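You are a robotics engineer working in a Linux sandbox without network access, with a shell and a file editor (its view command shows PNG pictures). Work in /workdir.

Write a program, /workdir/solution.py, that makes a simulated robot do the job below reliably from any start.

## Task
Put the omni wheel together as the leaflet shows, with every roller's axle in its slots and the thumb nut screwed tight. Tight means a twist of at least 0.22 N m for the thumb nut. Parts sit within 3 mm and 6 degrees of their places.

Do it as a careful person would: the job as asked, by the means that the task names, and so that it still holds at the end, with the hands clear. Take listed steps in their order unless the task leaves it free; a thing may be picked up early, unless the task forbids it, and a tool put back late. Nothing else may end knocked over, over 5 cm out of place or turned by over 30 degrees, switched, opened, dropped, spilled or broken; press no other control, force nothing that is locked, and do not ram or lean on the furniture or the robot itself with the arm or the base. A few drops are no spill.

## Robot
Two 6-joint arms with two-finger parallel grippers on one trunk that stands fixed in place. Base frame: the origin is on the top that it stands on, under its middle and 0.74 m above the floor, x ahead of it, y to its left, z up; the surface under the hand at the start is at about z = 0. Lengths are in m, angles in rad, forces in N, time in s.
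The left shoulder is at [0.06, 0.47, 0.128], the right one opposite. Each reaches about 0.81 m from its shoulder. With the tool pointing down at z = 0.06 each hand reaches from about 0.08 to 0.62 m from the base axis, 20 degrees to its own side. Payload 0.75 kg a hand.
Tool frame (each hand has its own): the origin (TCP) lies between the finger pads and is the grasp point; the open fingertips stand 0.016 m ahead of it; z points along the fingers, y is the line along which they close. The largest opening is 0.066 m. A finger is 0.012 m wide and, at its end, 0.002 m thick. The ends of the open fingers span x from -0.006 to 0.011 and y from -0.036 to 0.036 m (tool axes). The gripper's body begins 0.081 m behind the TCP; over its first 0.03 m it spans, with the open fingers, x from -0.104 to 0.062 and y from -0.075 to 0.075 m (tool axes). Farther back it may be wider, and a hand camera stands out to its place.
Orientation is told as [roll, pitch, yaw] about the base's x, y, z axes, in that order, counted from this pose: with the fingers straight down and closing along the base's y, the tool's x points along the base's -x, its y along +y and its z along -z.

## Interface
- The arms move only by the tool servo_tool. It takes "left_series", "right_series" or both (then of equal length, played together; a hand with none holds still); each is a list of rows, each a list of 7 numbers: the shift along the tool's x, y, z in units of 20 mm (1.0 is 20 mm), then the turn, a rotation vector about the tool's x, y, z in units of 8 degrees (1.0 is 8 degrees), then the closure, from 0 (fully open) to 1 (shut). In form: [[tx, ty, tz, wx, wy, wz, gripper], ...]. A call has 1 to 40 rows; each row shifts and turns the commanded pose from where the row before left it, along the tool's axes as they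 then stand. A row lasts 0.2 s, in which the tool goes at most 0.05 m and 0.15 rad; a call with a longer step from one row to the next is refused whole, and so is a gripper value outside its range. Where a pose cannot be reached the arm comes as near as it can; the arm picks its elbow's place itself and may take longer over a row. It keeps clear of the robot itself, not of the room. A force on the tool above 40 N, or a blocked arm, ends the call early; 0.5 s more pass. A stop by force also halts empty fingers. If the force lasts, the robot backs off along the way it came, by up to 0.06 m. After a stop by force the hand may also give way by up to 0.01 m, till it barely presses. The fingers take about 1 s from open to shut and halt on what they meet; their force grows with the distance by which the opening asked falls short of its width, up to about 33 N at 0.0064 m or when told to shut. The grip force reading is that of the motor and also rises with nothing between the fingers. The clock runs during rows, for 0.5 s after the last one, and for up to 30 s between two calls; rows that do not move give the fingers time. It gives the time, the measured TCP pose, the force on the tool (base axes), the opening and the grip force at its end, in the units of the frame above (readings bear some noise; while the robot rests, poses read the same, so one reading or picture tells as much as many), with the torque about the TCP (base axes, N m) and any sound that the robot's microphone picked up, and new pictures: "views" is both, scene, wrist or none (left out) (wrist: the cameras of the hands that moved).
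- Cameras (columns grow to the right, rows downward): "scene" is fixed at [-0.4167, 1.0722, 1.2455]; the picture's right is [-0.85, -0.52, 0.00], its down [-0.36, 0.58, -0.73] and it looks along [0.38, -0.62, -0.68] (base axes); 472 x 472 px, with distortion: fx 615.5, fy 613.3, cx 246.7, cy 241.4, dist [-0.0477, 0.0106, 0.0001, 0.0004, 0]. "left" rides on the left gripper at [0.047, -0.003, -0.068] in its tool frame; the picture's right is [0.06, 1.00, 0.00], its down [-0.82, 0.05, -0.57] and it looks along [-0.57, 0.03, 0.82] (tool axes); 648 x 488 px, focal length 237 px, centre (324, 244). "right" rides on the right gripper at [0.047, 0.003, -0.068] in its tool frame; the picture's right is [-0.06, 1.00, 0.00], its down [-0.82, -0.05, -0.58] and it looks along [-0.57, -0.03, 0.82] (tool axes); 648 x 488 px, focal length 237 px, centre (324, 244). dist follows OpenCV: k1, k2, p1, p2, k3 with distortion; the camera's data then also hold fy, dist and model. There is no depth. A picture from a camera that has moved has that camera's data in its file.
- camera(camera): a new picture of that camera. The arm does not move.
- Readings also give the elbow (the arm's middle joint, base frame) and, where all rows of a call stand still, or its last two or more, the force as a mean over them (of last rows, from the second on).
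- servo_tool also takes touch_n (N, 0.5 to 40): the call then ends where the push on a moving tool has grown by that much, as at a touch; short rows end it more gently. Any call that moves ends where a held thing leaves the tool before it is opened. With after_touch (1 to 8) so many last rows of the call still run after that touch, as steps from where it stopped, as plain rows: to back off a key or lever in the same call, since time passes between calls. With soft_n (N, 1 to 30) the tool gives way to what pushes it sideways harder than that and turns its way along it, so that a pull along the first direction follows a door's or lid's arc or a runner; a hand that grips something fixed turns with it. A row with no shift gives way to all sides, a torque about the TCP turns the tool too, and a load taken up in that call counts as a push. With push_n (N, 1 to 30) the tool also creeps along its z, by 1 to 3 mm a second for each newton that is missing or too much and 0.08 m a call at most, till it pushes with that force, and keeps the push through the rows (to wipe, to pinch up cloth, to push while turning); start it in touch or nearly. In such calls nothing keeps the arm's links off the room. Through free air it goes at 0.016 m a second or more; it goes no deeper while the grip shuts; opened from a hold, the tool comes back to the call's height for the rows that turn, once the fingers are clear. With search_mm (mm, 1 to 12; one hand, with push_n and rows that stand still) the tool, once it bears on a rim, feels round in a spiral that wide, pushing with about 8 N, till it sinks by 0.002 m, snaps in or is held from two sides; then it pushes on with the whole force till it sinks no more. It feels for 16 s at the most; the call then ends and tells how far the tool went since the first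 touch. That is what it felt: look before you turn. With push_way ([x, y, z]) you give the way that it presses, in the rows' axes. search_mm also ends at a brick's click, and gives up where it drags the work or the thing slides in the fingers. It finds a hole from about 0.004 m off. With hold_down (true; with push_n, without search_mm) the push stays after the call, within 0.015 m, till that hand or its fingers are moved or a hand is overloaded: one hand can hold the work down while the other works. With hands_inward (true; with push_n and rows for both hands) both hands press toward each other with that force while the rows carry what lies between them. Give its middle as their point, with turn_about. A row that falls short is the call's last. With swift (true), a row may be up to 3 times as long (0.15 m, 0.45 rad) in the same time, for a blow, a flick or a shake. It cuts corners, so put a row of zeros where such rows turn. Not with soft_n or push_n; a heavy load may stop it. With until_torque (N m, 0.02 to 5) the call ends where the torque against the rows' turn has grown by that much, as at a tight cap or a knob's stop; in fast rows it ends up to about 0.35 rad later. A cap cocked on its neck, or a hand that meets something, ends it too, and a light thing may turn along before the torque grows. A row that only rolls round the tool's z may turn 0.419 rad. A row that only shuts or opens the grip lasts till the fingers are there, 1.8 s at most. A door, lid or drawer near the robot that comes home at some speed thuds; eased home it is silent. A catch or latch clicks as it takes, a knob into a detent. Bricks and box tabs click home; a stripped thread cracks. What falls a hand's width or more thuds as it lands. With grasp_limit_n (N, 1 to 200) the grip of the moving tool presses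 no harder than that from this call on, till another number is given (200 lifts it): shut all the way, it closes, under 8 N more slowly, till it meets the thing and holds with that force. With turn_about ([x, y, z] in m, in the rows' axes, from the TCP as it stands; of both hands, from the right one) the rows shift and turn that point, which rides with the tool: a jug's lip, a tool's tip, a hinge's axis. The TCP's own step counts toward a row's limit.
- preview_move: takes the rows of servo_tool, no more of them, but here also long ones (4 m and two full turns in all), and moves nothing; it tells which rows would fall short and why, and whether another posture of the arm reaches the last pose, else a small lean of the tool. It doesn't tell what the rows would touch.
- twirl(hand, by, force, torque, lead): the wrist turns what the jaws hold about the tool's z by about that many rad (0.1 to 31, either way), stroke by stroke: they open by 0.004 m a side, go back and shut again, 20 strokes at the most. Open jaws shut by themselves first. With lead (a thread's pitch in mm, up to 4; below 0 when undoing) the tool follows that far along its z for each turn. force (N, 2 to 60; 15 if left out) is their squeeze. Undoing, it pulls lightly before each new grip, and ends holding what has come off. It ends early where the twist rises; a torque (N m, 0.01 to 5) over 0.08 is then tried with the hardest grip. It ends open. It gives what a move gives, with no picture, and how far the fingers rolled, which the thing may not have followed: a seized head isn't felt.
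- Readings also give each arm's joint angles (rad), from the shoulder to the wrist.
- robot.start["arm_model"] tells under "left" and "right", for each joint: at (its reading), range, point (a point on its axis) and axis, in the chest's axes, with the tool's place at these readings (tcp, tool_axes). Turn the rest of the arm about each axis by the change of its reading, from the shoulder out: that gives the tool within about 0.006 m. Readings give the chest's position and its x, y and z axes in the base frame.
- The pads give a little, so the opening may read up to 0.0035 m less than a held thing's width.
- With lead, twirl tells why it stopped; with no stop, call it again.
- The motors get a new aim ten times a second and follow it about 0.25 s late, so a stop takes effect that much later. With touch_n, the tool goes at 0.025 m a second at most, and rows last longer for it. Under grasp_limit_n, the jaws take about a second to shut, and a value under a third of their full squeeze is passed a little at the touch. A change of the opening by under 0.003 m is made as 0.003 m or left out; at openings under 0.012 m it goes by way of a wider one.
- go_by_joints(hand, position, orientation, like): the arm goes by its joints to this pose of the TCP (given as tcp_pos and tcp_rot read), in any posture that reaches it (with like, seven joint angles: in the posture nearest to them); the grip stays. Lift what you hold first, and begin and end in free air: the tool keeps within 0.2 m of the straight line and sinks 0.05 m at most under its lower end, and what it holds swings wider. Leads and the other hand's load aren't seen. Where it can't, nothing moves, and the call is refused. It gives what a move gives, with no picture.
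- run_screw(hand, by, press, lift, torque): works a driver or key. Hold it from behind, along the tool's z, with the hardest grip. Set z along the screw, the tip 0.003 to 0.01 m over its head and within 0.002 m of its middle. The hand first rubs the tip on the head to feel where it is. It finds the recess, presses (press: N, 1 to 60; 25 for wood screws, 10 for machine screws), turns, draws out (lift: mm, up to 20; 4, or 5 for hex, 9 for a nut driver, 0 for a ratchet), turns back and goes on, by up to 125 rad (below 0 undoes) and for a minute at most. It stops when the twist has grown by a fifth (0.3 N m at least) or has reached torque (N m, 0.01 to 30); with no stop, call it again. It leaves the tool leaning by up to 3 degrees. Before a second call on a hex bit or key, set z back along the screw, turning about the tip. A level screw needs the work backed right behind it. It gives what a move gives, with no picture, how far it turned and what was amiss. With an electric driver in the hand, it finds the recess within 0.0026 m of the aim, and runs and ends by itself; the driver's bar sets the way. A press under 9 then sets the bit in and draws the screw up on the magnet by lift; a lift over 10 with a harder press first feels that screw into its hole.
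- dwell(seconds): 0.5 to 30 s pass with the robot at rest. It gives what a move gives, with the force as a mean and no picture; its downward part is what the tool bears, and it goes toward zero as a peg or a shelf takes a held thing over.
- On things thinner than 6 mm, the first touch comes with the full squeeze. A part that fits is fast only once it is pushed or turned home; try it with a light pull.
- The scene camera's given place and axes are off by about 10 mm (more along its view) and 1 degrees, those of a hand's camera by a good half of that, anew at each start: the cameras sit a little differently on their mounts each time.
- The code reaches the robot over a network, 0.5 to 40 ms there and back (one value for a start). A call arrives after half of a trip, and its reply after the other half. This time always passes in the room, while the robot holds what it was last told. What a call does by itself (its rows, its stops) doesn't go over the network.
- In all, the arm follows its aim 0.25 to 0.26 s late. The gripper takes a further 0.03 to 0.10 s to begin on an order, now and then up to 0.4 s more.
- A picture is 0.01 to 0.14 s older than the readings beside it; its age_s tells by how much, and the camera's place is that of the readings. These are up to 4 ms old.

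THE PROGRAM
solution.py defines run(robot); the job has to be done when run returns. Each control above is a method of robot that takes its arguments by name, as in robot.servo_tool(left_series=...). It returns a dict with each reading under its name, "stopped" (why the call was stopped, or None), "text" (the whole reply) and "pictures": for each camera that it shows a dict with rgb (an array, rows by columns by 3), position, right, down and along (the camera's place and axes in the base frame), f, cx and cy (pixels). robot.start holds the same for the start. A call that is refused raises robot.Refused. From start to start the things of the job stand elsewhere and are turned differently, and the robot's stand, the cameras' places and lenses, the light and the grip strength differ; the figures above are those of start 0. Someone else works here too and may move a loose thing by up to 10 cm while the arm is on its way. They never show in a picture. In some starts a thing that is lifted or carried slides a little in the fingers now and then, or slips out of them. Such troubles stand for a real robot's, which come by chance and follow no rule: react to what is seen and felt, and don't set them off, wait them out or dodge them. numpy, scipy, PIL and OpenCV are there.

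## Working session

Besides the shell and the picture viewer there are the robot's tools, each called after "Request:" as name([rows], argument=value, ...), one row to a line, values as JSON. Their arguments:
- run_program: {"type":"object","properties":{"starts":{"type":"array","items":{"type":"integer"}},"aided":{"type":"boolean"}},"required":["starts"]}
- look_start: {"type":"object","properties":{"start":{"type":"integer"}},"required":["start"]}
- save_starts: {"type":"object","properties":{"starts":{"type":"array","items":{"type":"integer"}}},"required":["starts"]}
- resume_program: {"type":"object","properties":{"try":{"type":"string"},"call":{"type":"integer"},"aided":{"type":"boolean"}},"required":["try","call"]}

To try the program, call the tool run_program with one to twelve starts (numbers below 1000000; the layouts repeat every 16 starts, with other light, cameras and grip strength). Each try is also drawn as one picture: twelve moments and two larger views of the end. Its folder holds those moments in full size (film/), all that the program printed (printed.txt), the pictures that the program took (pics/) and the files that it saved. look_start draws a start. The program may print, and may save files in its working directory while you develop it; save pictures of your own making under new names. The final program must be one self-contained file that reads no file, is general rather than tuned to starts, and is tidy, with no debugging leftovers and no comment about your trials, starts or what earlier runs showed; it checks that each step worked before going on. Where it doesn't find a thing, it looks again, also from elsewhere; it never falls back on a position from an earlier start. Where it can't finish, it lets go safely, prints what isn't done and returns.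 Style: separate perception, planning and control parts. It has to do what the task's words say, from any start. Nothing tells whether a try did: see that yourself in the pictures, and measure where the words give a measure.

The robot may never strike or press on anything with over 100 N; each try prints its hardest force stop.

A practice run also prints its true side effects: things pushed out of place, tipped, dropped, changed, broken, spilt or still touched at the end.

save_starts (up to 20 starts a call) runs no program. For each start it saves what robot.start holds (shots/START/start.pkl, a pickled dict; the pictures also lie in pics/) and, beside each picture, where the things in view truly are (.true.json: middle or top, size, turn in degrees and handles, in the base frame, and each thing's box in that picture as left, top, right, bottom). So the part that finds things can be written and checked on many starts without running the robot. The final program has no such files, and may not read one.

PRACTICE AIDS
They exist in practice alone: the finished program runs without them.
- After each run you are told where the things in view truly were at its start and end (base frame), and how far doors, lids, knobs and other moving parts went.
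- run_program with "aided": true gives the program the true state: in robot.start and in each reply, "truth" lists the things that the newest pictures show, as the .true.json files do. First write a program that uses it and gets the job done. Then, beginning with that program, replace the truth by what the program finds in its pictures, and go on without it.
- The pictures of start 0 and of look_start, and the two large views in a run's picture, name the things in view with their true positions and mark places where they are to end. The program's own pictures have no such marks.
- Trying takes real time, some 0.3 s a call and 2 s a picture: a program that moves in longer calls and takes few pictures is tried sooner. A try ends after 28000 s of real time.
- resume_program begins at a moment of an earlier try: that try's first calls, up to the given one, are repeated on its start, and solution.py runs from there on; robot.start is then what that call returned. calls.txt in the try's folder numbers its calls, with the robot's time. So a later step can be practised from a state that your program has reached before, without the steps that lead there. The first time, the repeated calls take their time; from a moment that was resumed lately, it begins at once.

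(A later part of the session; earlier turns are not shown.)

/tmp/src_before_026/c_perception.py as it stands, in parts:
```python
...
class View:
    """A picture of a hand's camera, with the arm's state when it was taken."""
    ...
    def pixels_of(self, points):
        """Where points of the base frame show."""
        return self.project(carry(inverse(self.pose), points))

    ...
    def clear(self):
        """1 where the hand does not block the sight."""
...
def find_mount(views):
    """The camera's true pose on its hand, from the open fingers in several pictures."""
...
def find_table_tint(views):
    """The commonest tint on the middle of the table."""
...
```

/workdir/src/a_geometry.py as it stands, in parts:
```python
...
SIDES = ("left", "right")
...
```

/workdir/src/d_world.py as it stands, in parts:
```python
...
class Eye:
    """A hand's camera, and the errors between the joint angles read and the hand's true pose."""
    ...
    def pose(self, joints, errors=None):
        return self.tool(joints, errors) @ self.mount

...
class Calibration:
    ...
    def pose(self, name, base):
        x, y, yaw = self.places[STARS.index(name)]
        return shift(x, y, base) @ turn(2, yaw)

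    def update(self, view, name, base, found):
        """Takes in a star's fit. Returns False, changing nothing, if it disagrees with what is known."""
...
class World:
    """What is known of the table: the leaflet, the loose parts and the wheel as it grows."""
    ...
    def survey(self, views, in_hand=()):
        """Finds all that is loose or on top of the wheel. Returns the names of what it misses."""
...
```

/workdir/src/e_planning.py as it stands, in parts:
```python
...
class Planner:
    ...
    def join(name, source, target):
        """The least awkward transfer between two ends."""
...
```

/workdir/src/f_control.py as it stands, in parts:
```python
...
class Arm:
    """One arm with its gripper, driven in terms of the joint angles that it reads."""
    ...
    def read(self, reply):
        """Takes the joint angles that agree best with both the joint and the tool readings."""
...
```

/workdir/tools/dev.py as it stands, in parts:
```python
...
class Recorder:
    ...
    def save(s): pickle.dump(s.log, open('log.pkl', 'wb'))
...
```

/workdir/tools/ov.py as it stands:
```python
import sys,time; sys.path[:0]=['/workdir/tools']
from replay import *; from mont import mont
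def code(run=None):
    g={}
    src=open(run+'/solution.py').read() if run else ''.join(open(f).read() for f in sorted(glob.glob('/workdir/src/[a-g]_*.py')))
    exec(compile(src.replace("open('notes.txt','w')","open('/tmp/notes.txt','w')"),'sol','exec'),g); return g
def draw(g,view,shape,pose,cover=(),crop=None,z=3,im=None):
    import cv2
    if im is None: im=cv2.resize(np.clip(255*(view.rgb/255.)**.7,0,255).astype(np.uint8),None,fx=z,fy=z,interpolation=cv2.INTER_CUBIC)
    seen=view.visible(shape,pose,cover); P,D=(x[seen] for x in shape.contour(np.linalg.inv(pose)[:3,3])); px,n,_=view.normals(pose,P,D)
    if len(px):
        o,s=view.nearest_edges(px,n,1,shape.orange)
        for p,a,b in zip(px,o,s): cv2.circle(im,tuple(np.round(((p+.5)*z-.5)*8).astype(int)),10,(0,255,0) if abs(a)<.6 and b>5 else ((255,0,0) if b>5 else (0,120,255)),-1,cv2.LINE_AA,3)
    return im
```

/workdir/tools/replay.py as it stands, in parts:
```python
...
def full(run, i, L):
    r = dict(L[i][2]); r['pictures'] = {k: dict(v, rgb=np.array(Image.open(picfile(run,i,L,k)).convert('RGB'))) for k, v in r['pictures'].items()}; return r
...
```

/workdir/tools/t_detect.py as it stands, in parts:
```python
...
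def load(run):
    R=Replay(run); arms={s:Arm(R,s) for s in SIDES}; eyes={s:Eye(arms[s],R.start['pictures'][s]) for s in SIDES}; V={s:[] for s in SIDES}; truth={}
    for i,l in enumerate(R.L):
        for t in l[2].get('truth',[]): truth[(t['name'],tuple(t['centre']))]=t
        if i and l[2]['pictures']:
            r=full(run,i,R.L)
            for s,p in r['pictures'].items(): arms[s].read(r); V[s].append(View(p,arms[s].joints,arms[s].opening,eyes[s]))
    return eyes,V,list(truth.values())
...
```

```bash
cd /workdir/tools; cat > o.py <<'E'
import pickle,glob,numpy as np,re
for r in sorted(glob.glob('/workdir/runs/02[568]_*')):
    L=pickle.load(open(r+'/log.pkl','rb')); T=[t for e in L for t in e[2].get('truth',[]) if 'leaflet' in t['name']]
    if not T: print(r,'no truth'); continue
    t=T[0]; a=np.radians(t['yaw']+90); c=np.array(t['centre'][:2])*1000-96.5*np.array([np.cos(a),np.sin(a)]); out=[]
    for f in sorted(glob.glob(r+'/state_*.pkl'),key=lambda f:int(re.findall(r'(\d+)\.pkl',f)[0])):
        try: P=pickle.load(open(f,'rb'))['world']['leaflet']
        except Exception as e: continue
        s='(%.0f %.0f %.1f)'%(*(P[:2,3]-c),np.degrees(np.arctan2(P[1,0],P[0,0])-a))
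        if s not in out: out.append(s)
    print(r[-11:],c.round(),t['yaw'],' '.join(out[:5]))
E
python3 o.py; cat t_survey.py | head -40
```

```text
/025_start0 [512. -20.] -90.0 (5 -13 1.3)
/025_start1 [511.  36.] -91.0 (0 -8 1.8) (1 -10 1.5)
025_start10 [ 518. -107.] -90.0 (5 -2 2.9) (3 5 0.2) (3 15 -1.0) (1 11 -0.4) (-1 12 0.2)
025_start12 [514. -95.] -91.0 (1 -1 1.8) (-0 7 -2.3) (-2 12 -1.9) (-3 7 -1.2) (0 10 -1.7)
025_start14 [498.  -1.] -86.0 (5 3 -0.8) (4 5 -1.0) (2 5 -0.8) (2 1 -0.4) (2 5 -0.4)
/025_start2 [498. 162.] -96.0 (-6 4 0.9) (-7 4 0.4) (-7 8 0.6) (-7 1 1.0) (-7 10 0.4)
/025_start4 [490. -26.] -88.0 (7 -10 2.6) (3 5 0.2)
/025_start6 [393.  18.] -89.0 (1 -6 -2.5) (-5 -3 -1.3)
026_start11 [511.  73.] -89.0 (-0 -3 1.2) (-2 6 0.5)
026_start13 [512.  18.] -88.0 (1 -7 1.0) (-1 -3 0.4) (-1 2 0.4) (-1 -0 0.4) (-1 -3 0.2)
026_start15 [506.  29.] -90.0 (1 -4 -0.1) (-2 -7 0.2) (-3 -8 0.3) (-1 -8 0.6)
/026_start3 [468. -45.] -90.0 (4 11 -1.0) (4 11 -0.7) (4 -10 1.8) (-1 1 0.7) (1 -10 1.4)
/026_start5 [506.  58.] -88.0 (4 -6 2.3) (-3 -1 0.8)
/026_start7 [456.  76.] -91.0 (3 -5 2.0) (4 4 1.8) (4 -1 1.8) (4 -8 2.3) (3 -7 2.0)
/026_start8 [515.  65.] -88.0 (-4 -2 0.2) (-6 6 0.6) (-4 -2 0.7) (-6 5 0.2) (-4 2 1.0)
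/026_start9 [511.  86.] -91.0 (-1 -11 2.0) (-0 -12 2.3) (-2 -13 1.8) (1 -11 2.0) (0 -12 2.0)
028_start10 [ 518. -107.] -90.0 (4 1 2.5)
028_start13 [512.  18.] -88.0 (3 -5 1.8)
028_start14 [498.  -1.] -86.0 (2 7 -0.8)
/028_start3 [468. -45.] -90.0 (4 11 -1.0)
/028_start4 [490. -26.] -88.0 (8 -11 2.3) (9 -11 2.3) (9 -9 2.5) (10 3 1.6) (10 1 1.7)
/028_start7 [456.  76.] -91.0 (3 -5 2.0) (3 -34 2.0) (2 4 0.4)
/028_start8 [515.  65.] -88.0 (-3 -1 0.4) (-3 -3 1.3)
/028_start9 [511.  86.] -91.0 (-1 -7 2.0) (-1 -16 1.8)
from t_detect import *
import t_detect
def note(*a): pass
t_detect.note=note
TN={'hub':'wheel hub','blue':'blue hub plate','black':'black hub plate','nut':'thumb nut'}
for run in sorted(glob.glob('/workdir/runs/009*')+glob.glob('/workdir/runs/010*')):
    eyes,V,truth=load(run); t=time.time()
    for s in SIDES:
        eyes[s].mount=find_mount(V[s]); eyes[s].table_tint=find_table_tint(V[s])
    A=V['left']+V['right']; w=World(list(eyes.values())); miss=w.survey(A); print(run[-8:],miss,'%.1f s'%(time.time()-t),end=' ')
    for n in TN:
        T=[t for t in truth if t['name']==TN[n]][0]
        if n in w.placed or (n=='nut' and w.nut is not None): p=w.pose(n); print(n,(p[:2,3]-1000*np.array(T['centre'][:2])).round(0),round(wrap(heading(p[:,0])-T['yaw']*DEG,STEP/2)/DEG,1),end=' ')
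    R=[t for t in truth if t['name']=='roller']; e=[]
    for r in w.rollers:
        T=min(R,key=lambda t:np.linalg.norm(1000*np.array(t['centre'][:2])-r[:2,3])); e.append((np.linalg.norm(1000*np.array(T['centre'][:2])-r[:2,3]),wrap(heading(r[:,0])-T['yaw']*DEG-np.pi/2,np.pi)/DEG))
    print('\n   rollers',np.round(e,0).T.tolist(),'leaflet',w.leaflet[:2,3].round(0),round(heading(w.leaflet[:,0])/DEG,1),[(round(t['centre'][0]*1000-96.5),t['centre'][1]*1000,t['yaw']+90) for t in truth if 'leaf' in t['name']])
```

```bash
cd /workdir/tools; cat > o.py <<'E'
import pickle,numpy as np
for r,cs in (('025_start10',(400,406,430,480)),('025_start14',(448,454,480,560)),('025_start1',(335,339,360))):
    L=pickle.load(open('/workdir/runs/'+r+'/log.pkl','rb'))
    for c in cs:
        for i in range(c,c+20):
            T=[(t['name'][:6],t['centre'],t['tilt']) for t in L[i][2].get('truth',[]) if t['name'] in('thumb nut','black hub plate')]
            if len(T)==2: print(r,i,T); break
E
python3 o.py; cat replay.py; grep -n "SETBACK\|survey" ../runs/025_start10/notes.txt | head -8;  grep -n "SETBACK\|survey" ../runs/025_start14/notes.txt | head -8; grep -n "SETBACK\|survey" ../runs/025_start1/notes.txt | head -8
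```

```text
025_start10 400 [('black ', [0.366, -0.104, 0.06], 0), ('thumb ', [0.366, -0.103, 0.094], 21)]
025_start10 406 [('black ', [0.366, -0.104, 0.06], 0), ('thumb ', [0.37, -0.098, 0.086], 47)]
025_start10 430 [('black ', [0.366, -0.104, 0.06], 0), ('thumb ', [0.37, -0.098, 0.086], 47)]
025_start10 480 [('black ', [0.366, -0.104, 0.06], 0), ('thumb ', [0.37, -0.098, 0.086], 47)]
025_start14 448 [('black ', [0.364, 0.003, 0.06], 0), ('thumb ', [0.365, 0.005, 0.092], 15)]
025_start14 454 [('black ', [0.364, 0.003, 0.06], 0), ('thumb ', [0.391, 0.023, 0.068], 51)]
025_start14 480 [('black ', [0.364, 0.003, 0.06], 0), ('thumb ', [0.391, 0.023, 0.068], 51)]
025_start14 560 [('black ', [0.364, 0.003, 0.06], 0), ('thumb ', [0.391, 0.023, 0.068], 51)]
025_start1 335 [('black ', [0.252, -0.269, 0.051], 0), ('thumb ', [0.461, -0.178, 0.007], 0)]
025_start1 339 [('black ', [0.26, 0.029, 0.103], 0), ('thumb ', [0.461, -0.178, 0.007], 0)]
025_start1 360 [('black ', [0.263, 0.028, 0.111], 0), ('thumb ', [0.461, -0.178, 0.007], 0)]
import pickle, numpy as np, glob
from PIL import Image
def picfile(run,i,L,k):
    n=sum(k in l[2]['pictures'] for l in L[:i]); return sorted(glob.glob(f'{run}/pics/*_{k}.png'),key=lambda f:int(f.split('/')[-1].split('_')[0]))[n]
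def full(run, i, L):
    r = dict(L[i][2]); r['pictures'] = {k: dict(v, rgb=np.array(Image.open(picfile(run,i,L,k)).convert('RGB'))) for k, v in r['pictures'].items()}; return r
class Replay:
    class Refused(Exception): pass
    def __init__(s, run):
        s.run=run; s.L = pickle.load(open(run+'/log.pkl','rb')); s.i = 0; s.start = full(run,0,s.L)
    def __getattr__(s, name):
        def call(**kw):
            s.i += 1; assert s.L[s.i][0]==name, (s.i,name,s.L[s.i][0]); return full(s.run,s.i,s.L)
        return call
59:20 40s survey [] set()
143:187 369s SETBACK the right arm was stopped: stopped in row 9 (right hand): the held thing left the tool; the commanded pose is now the measured one
197:207 413s survey [] set()
319:406 809s SETBACK the nut is not on the stud
352:425 852s survey ['nut'] set()
417:443 901s survey ['nut'] set()
420:445 915s SETBACK the nut is not on the stud
453:463 955s survey ['nut'] set()
59:20 40s survey [] set()
248:394 737s SETBACK the black plate does not go down
281:411 776s survey [] set()
308:454 866s SETBACK the nut is not on the stud
341:473 908s survey ['nut'] set()
406:491 956s survey ['nut'] set()
409:493 969s SETBACK the nut is not on the stud
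442:511 1012s survey ['nut'] set()
59:20 40s survey [] set()
238:339 663s SETBACK the black is not properly in the hand
270:357 709s survey [] set()
```

```bash
cd /workdir/tools; cat > vw.py <<'E'
# views of a recorded run, with the current source
from ov import *
import re
g=code(); g['note']=lambda *a:None; globals().update({k:v for k,v in g.items() if not k.startswith('__')})
np.set_printoptions(precision=1,suppress=True,linewidth=200)
class U(pickle.Unpickler):
    def find_class(s,m,n): return g[n] if n in g and m in('solution','__main__','builtins') and n[0].isupper() else super().find_class(m,n)
def setup(run,state):
    run='/workdir/runs/'+run; L=pickle.load(open(run+'/log.pkl','rb'))
    fs=sorted(glob.glob(run+'/state_*.pkl'),key=lambda f:int(re.findall(r'(\d+)\.pkl',f)[0])); f=[f for f in fs if int(re.findall(r'(\d+)\.pkl',f)[0])<=state][-1]
    d=pickle.load(open(f,'rb')); eyes={}; arms={}
    for s,h in d['hands'].items():
        e=eyes[s]=Eye.__new__(Eye); vars(e).update(h['eye']); a=arms[s]=Arm.__new__(Arm); vars(a).update(h['arm'])
    w=World(list(eyes.values())); vars(w).update(d['world']); vars(w.calibration).update(d['cal'])
    def views(lo,hi):
        V=[]
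        for i in range(lo,hi+1):
            for s in L[i][2]['pictures']:
                r=full(run,i,L); arms[s].read(r); v=View(r['pictures'][s],arms[s].joints,arms[s].opening,eyes[s]); v.truth=r.get('truth',[]); v.call=i; V.append(v)
        return V
    return w,eyes,views
E
cat > o.py <<'E'
from vw import *
rows=[]
for run,st,lo,hi in (('025_start10',425,407,443),('025_start14',473,455,491),('028_start7',20,1,20),('028_start9',20,1,20)):
    w,eyes,views=setup(run,max(st,20)); row=[]
    for v in views(lo,hi):
        T=[t for t in v.truth if t['name']=='thumb nut']
        if not T: continue
        p=v.pixels_of(1000*np.array([T[0]['centre']]))[0].round().astype(int)
        if not(40<p[0]<608 and 40<p[1]<448) or not v.clear[p[1],p[0]]: continue
        red,blue=np.moveaxis(v.tint-v.eye.table_tint,-1,0); m=(blue<-0.5)&(red>0.1)&(red<0.6)
        c=np.s_[p[1]-40:p[1]+40,p[0]-40:p[0]+40]; s=np.s_[p[1]-4:p[1]+5,p[0]-4:p[0]+5]
        print(run,v.call,'%.2f %.2f'%(np.median(red[s]),np.median(blue[s])),v.eye.table_tint.round(2).tolist())
        row.append(np.vstack([(255*(v.rgb[c]/255.)**.7).astype(np.uint8),np.dstack([m[c]*255]*3).astype(np.uint8)]))
    row=(row+[row[0]*0]*8)[:8]; rows.append(np.hstack(row))
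Image.fromarray(np.vstack(rows)).resize((1280,1280)).save('/workdir/view/a.png')
E
python3 o.py
```

```text
025_start10 414 -0.00 -0.01 [-0.2199999988079071, -0.18000000715255737]
025_start10 419 -0.01 -0.01 [-0.2199999988079071, -0.2199999988079071]
025_start10 421 0.02 0.01 [-0.2199999988079071, -0.2199999988079071]
025_start10 423 -0.03 -0.02 [-0.2199999988079071, -0.2199999988079071]
025_start10 425 -0.01 -0.00 [-0.2199999988079071, -0.2199999988079071]
025_start10 428 -0.02 -0.01 [-0.2199999988079071, -0.2199999988079071]
025_start10 430 0.01 0.01 [-0.2199999988079071, -0.2199999988079071]
025_start10 434 -0.02 -0.01 [-0.2199999988079071, -0.2199999988079071]
025_start14 467 -0.00 0.00 [-0.20000000298023224, -0.18000000715255737]
025_start14 469 0.33 -0.11 [-0.20000000298023224, -0.18000000715255737]
025_start14 471 -0.10 0.42 [-0.20000000298023224, -0.18000000715255737]
025_start14 473 0.00 0.00 [-0.20000000298023224, -0.18000000715255737]
025_start14 480 0.14 0.06 [-0.20000000298023224, -0.18000000715255737]
025_start14 482 0.00 0.00 [-0.20000000298023224, -0.18000000715255737]
028_start7 5 0.47 -1.00 [-0.23000000417232513, -0.1899999976158142]
028_start7 7 0.47 -1.09 [-0.23000000417232513, -0.1899999976158142]
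028_start7 9 0.47 -1.02 [-0.23000000417232513, -0.1899999976158142]
028_start7 18 0.46 -0.97 [-0.20000000298023224, -0.1899999976158142]
028_start9 5 0.48 -0.89 [-0.15000000596046448, -0.20999999344348907]
028_start9 9 0.48 -0.94 [-0.15000000596046448, -0.20999999344348907]
028_start9 14 0.23 -0.49 [-0.1599999964237213, -0.23000000417232513]
028_start9 18 0.48 -0.89 [-0.1599999964237213, -0.23000000417232513]
028_start9 20 0.48 -0.95 [-0.1599999964237213, -0.23000000417232513]
```

View /workdir/view/a.png

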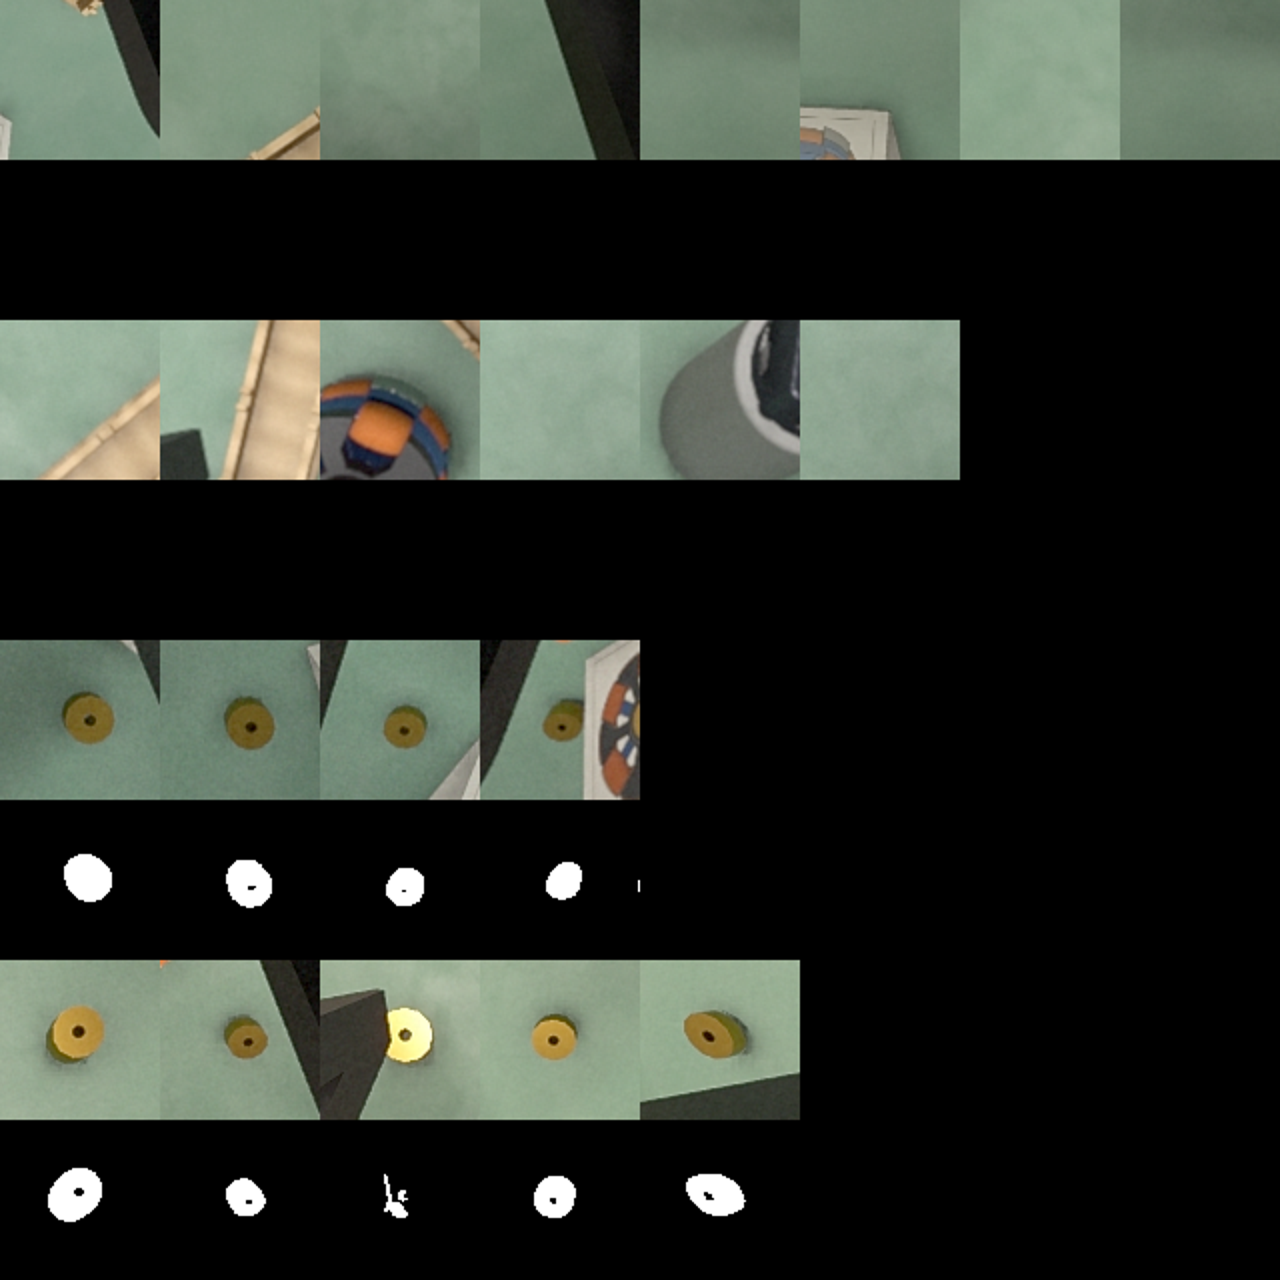

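```bash
cd /workdir/tools; python3 - <<'E'
import pickle,glob
for r in ('025_start10','025_start14','028_start4','028_start8'):
    L=pickle.load(open('/workdir/runs/'+r+'/log.pkl','rb'))
    for k in('left','right'): print(r,k,sum(k in l[2]['pictures'] for l in L),len(glob.glob(f'/workdir/runs/{r}/pics/*_{k}.png')))
E
ls ../runs/025_start10/pics | grep png | tr '\n' ' ' | cut -c1-900; ls ../runs/025_start10; cat ../runs/025_start10/pics/$(ls ../runs/025_start10/pics | grep json | tail -1) | head -c 600
```

```text
025_start10 left 111 111
025_start10 right 150 150
025_start14 left 115 115
025_start14 right 112 112
028_start4 left 134 134
028_start4 right 133 133
028_start8 left 36 36
028_start8 right 51 51
000_left.png 000_right.png 000_scene.png 006_left.png 008_left.png 011_left.png 013_left.png 017_right.png 020_right.png 022_right.png 025_right.png 028_right.png 035_right.png 037_right.png 057_right.png 059_right.png 072_right.png 074_right.png 091_right.png 093_right.png 104_right.png 106_right.png 121_right.png 123_right.png 131_right.png 134_right.png 154_right.png 158_left.png 166_left.png 168_left.png 191_left.png 193_left.png 201_left.png 207_left.png 210_right.png 224_right.png 227_right.png 229_right.png 231_right.png 234_left.png 236_left.png 239_left.png 241_left.png 244_right.png 251_right.png 253_right.png 263_right.png 267_right.png 270_right.png 278_right.png 280_right.png 290_right.png 292_right.png 299_right.png 301_right.png 315_right.png 318_right.png 325_right.png 327_right.png 342_right.png 345_left.png 353_left.png 355_left.png 367_left.png 369_left.png 379_left.pn
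cal.pkl
calls.txt
film
film.png
loads.pkl
log.pkl
notes.txt
pics
printed.txt
solution.py
state_129.pkl
state_162.pkl
state_176.pkl
state_20.pkl
state_207.pkl
state_231.pkl
state_252.pkl
state_276.pkl
state_301.pkl
state_325.pkl
state_355.pkl
state_384.pkl
state_405.pkl
state_443.pkl
state_45.pkl
state_481.pkl
state_520.pkl
state_558.pkl
state_596.pkl
state_634.pkl
state_672.pkl
state_710.pkl
state_73.pkl
state_748.pkl
state_786.pkl
state_824.pkl
state_99.pkl
{"position": [0.3312, -0.1293, 0.191], "right": [-0.5623, 0.8256, -0.0471], "down": [0.6664, 0.4861, 0.5653], "along": [0.4896, 0.2865, -0.8235], "f": 237.1, "cx": 324.0, "cy": 244.0, "age_s": 0.049}
```

```bash
cd /workdir/tools; cat > o2.py <<'E'
from vw import *
w,eyes,views=setup('025_start10',425)
for v in views(407,425)[:8]:
    L=pickle.load(open('/workdir/runs/025_start10/log.pkl','rb')); p=list(L[v.call][2]['pictures'].values())[0]
    print(v.call,v.pose[:3,3],1000*np.array(p['position']),v.pose[:3,2]*10,10*np.array(p['along']),[t['centre'] for t in v.truth if 'nut' in t['name']])
E
python3 o2.py
```

```text
410 [355.4 -83.6 304.7] [ 316.7 -149.3  322.2] [-3.3 -6.8 -6.6] [ 0.8 -1.  -9.9] [[0.37, -0.098, 0.086]]
412 [ 251.3 -150.   303.7] [ 256.4 -227.3  323.8] [ 1.2 -7.5 -6.5] [ 1.  -0.6 -9.9] [[0.37, -0.098, 0.086]]
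414 [ 186.9 -206.   312.3] [ 248.3 -250.3  339.8] [ 7.6 -2.7 -5.9] [ 2.1  1.3 -9.7] [[0.37, -0.098, 0.086]]
416 [ 229.3 -370.8  321.5] [ 241.6 -445.3  352.9] [ 5.5 -6.9 -4.7] [ 4.7 -0.3 -8.8] [[0.37, -0.098, 0.086]]
419 [256.  183.9 277.7] [321.9 139.6 332.3] [ 7.9 -4.  -4.6] [ -0.    0.5 -10. ] [[0.37, -0.098, 0.086]]
421 [228.  291.3 276.5] [257.5 216.1 329.1] [ 4.1 -7.9 -4.6] [  0.5   0.2 -10. ] [[0.37, -0.098, 0.086]]
423 [294.2 304.4 290.8] [245.  242.1 341. ] [-3.5 -8.4 -4.1] [ 1.9 -1.8 -9.7] [[0.37, -0.098, 0.086]]
425 [254.2 512.1 304.7] [244.4 430.8 353. ] [ 3.6 -8.7 -3.4] [ 4.9 -0.  -8.7] [[0.37, -0.098, 0.086]]
```

```bash
cd /workdir/tools; cat >> vw.py <<'E'
def fresh(run):
    run='/workdir/runs/'+run; L=pickle.load(open(run+'/log.pkl','rb'))
    class R: start=full(run,0,L)
    arms={s:Arm(R,s) for s in SIDES}; eyes={s:Eye(arms[s],R.start['pictures'][s]) for s in SIDES}
    def views(lo,hi):
        V=[]
        for i in range(lo,hi+1):
            for s in L[i][2]['pictures']:
                r=full(run,i,L); arms[s].read(r); v=View(r['pictures'][s],arms[s].joints,arms[s].opening,eyes[s]); v.truth=r.get('truth',[]); v.call=i; v.side=s; V.append(v)
        return V
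    V=views(1,20)
    for s in SIDES:
        own=[v for v in V if v.side==s]; eyes[s].mount,eyes[s].table_tint=find_mount(own),find_table_tint(own)
    w=World(list(eyes.values())); w.survey(V); return w,eyes,views
E
python3 - <<'E'
import pickle,numpy as np
np.set_printoptions(precision=2,suppress=True,linewidth=200)
for r,n in (('025_start10',405),('028_start10',20)):
    d=pickle.load(open(f'/workdir/runs/{r}/state_{n}.pkl','rb')); print({k:v for k,v in d['hands']['left']['eye'].items()})
E
sed -i "s/w,eyes,views=setup(run,max(st,20))/w,eyes,views=fresh(run)/; s/,('028_start7',20,1,20),('028_start9',20,1,20)//; s/resize((1280,1280))/resize((1280,640))/" o.py; python3 o.py | cut -c1-30 | tr '\n' ';'
```

```text
{'shoulder': array([ 60. , 470.1, 128.1]), 'mount': array([[  0.05,  -0.81,  -0.58,  48.06],
       [  1.  ,   0.04,   0.03,  -0.53],
       [ -0.  ,  -0.58,   0.82, -66.9 ],
       [  0.  ,   0.  ,   0.  ,   1.  ]]), 'errors': array([-0.01,  0.  ,  0.  ,  0.05,  0.01,  0.  , -0.  , -0.  ,  0.  ,  0.  , -0.  ,  0.  ,  0.76, -0.31,  0.8 ]), 'table_tint': array([-0.22, -0.22], dtype=float32)}
{'shoulder': array([ 60. , 470.1, 128.1]), 'mount': array([[  0.05,  -0.81,  -0.58,  48.06],
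       [  1.  ,   0.04,   0.03,  -0.52],
       [ -0.  ,  -0.58,   0.82, -66.9 ],
       [  0.  ,   0.  ,   0.  ,   1.  ]]), 'errors': array([-0.01, -0.  , -0.  ,  0.05,  0.02,  0.  ,  0.01,  0.  , -0.  , -0.23,  0.  , -1.21,  0.  ,  0.  , -0.  ,  1.01, -0.12,  0.27]), 'table_tint': array([-0.22, -0.22], dtype=float32)}
025_start10 414 0.48 -0.96 [-0;025_start10 416 0.50 -1.03 [-0;025_start10 419 0.54 -1.12 [-0;025_start10 423 0.54 -1.05 [-0;025_start10 437 0.48 -1.02 [-0;025_start10 441 0.51 -1.21 [-0;025_start10 443 0.49 -0.94 [-0;025_start14 458 0.48 -0.94 [-0;025_start14 462 0.46 -0.77 [-0;025_start14 467 0.52 -1.06 [-0;025_start14 471 0.49 -1.02 [-0;025_start14 476 0.50 -1.10 [-0;025_start14 485 0.49 -0.91 [-0;
```

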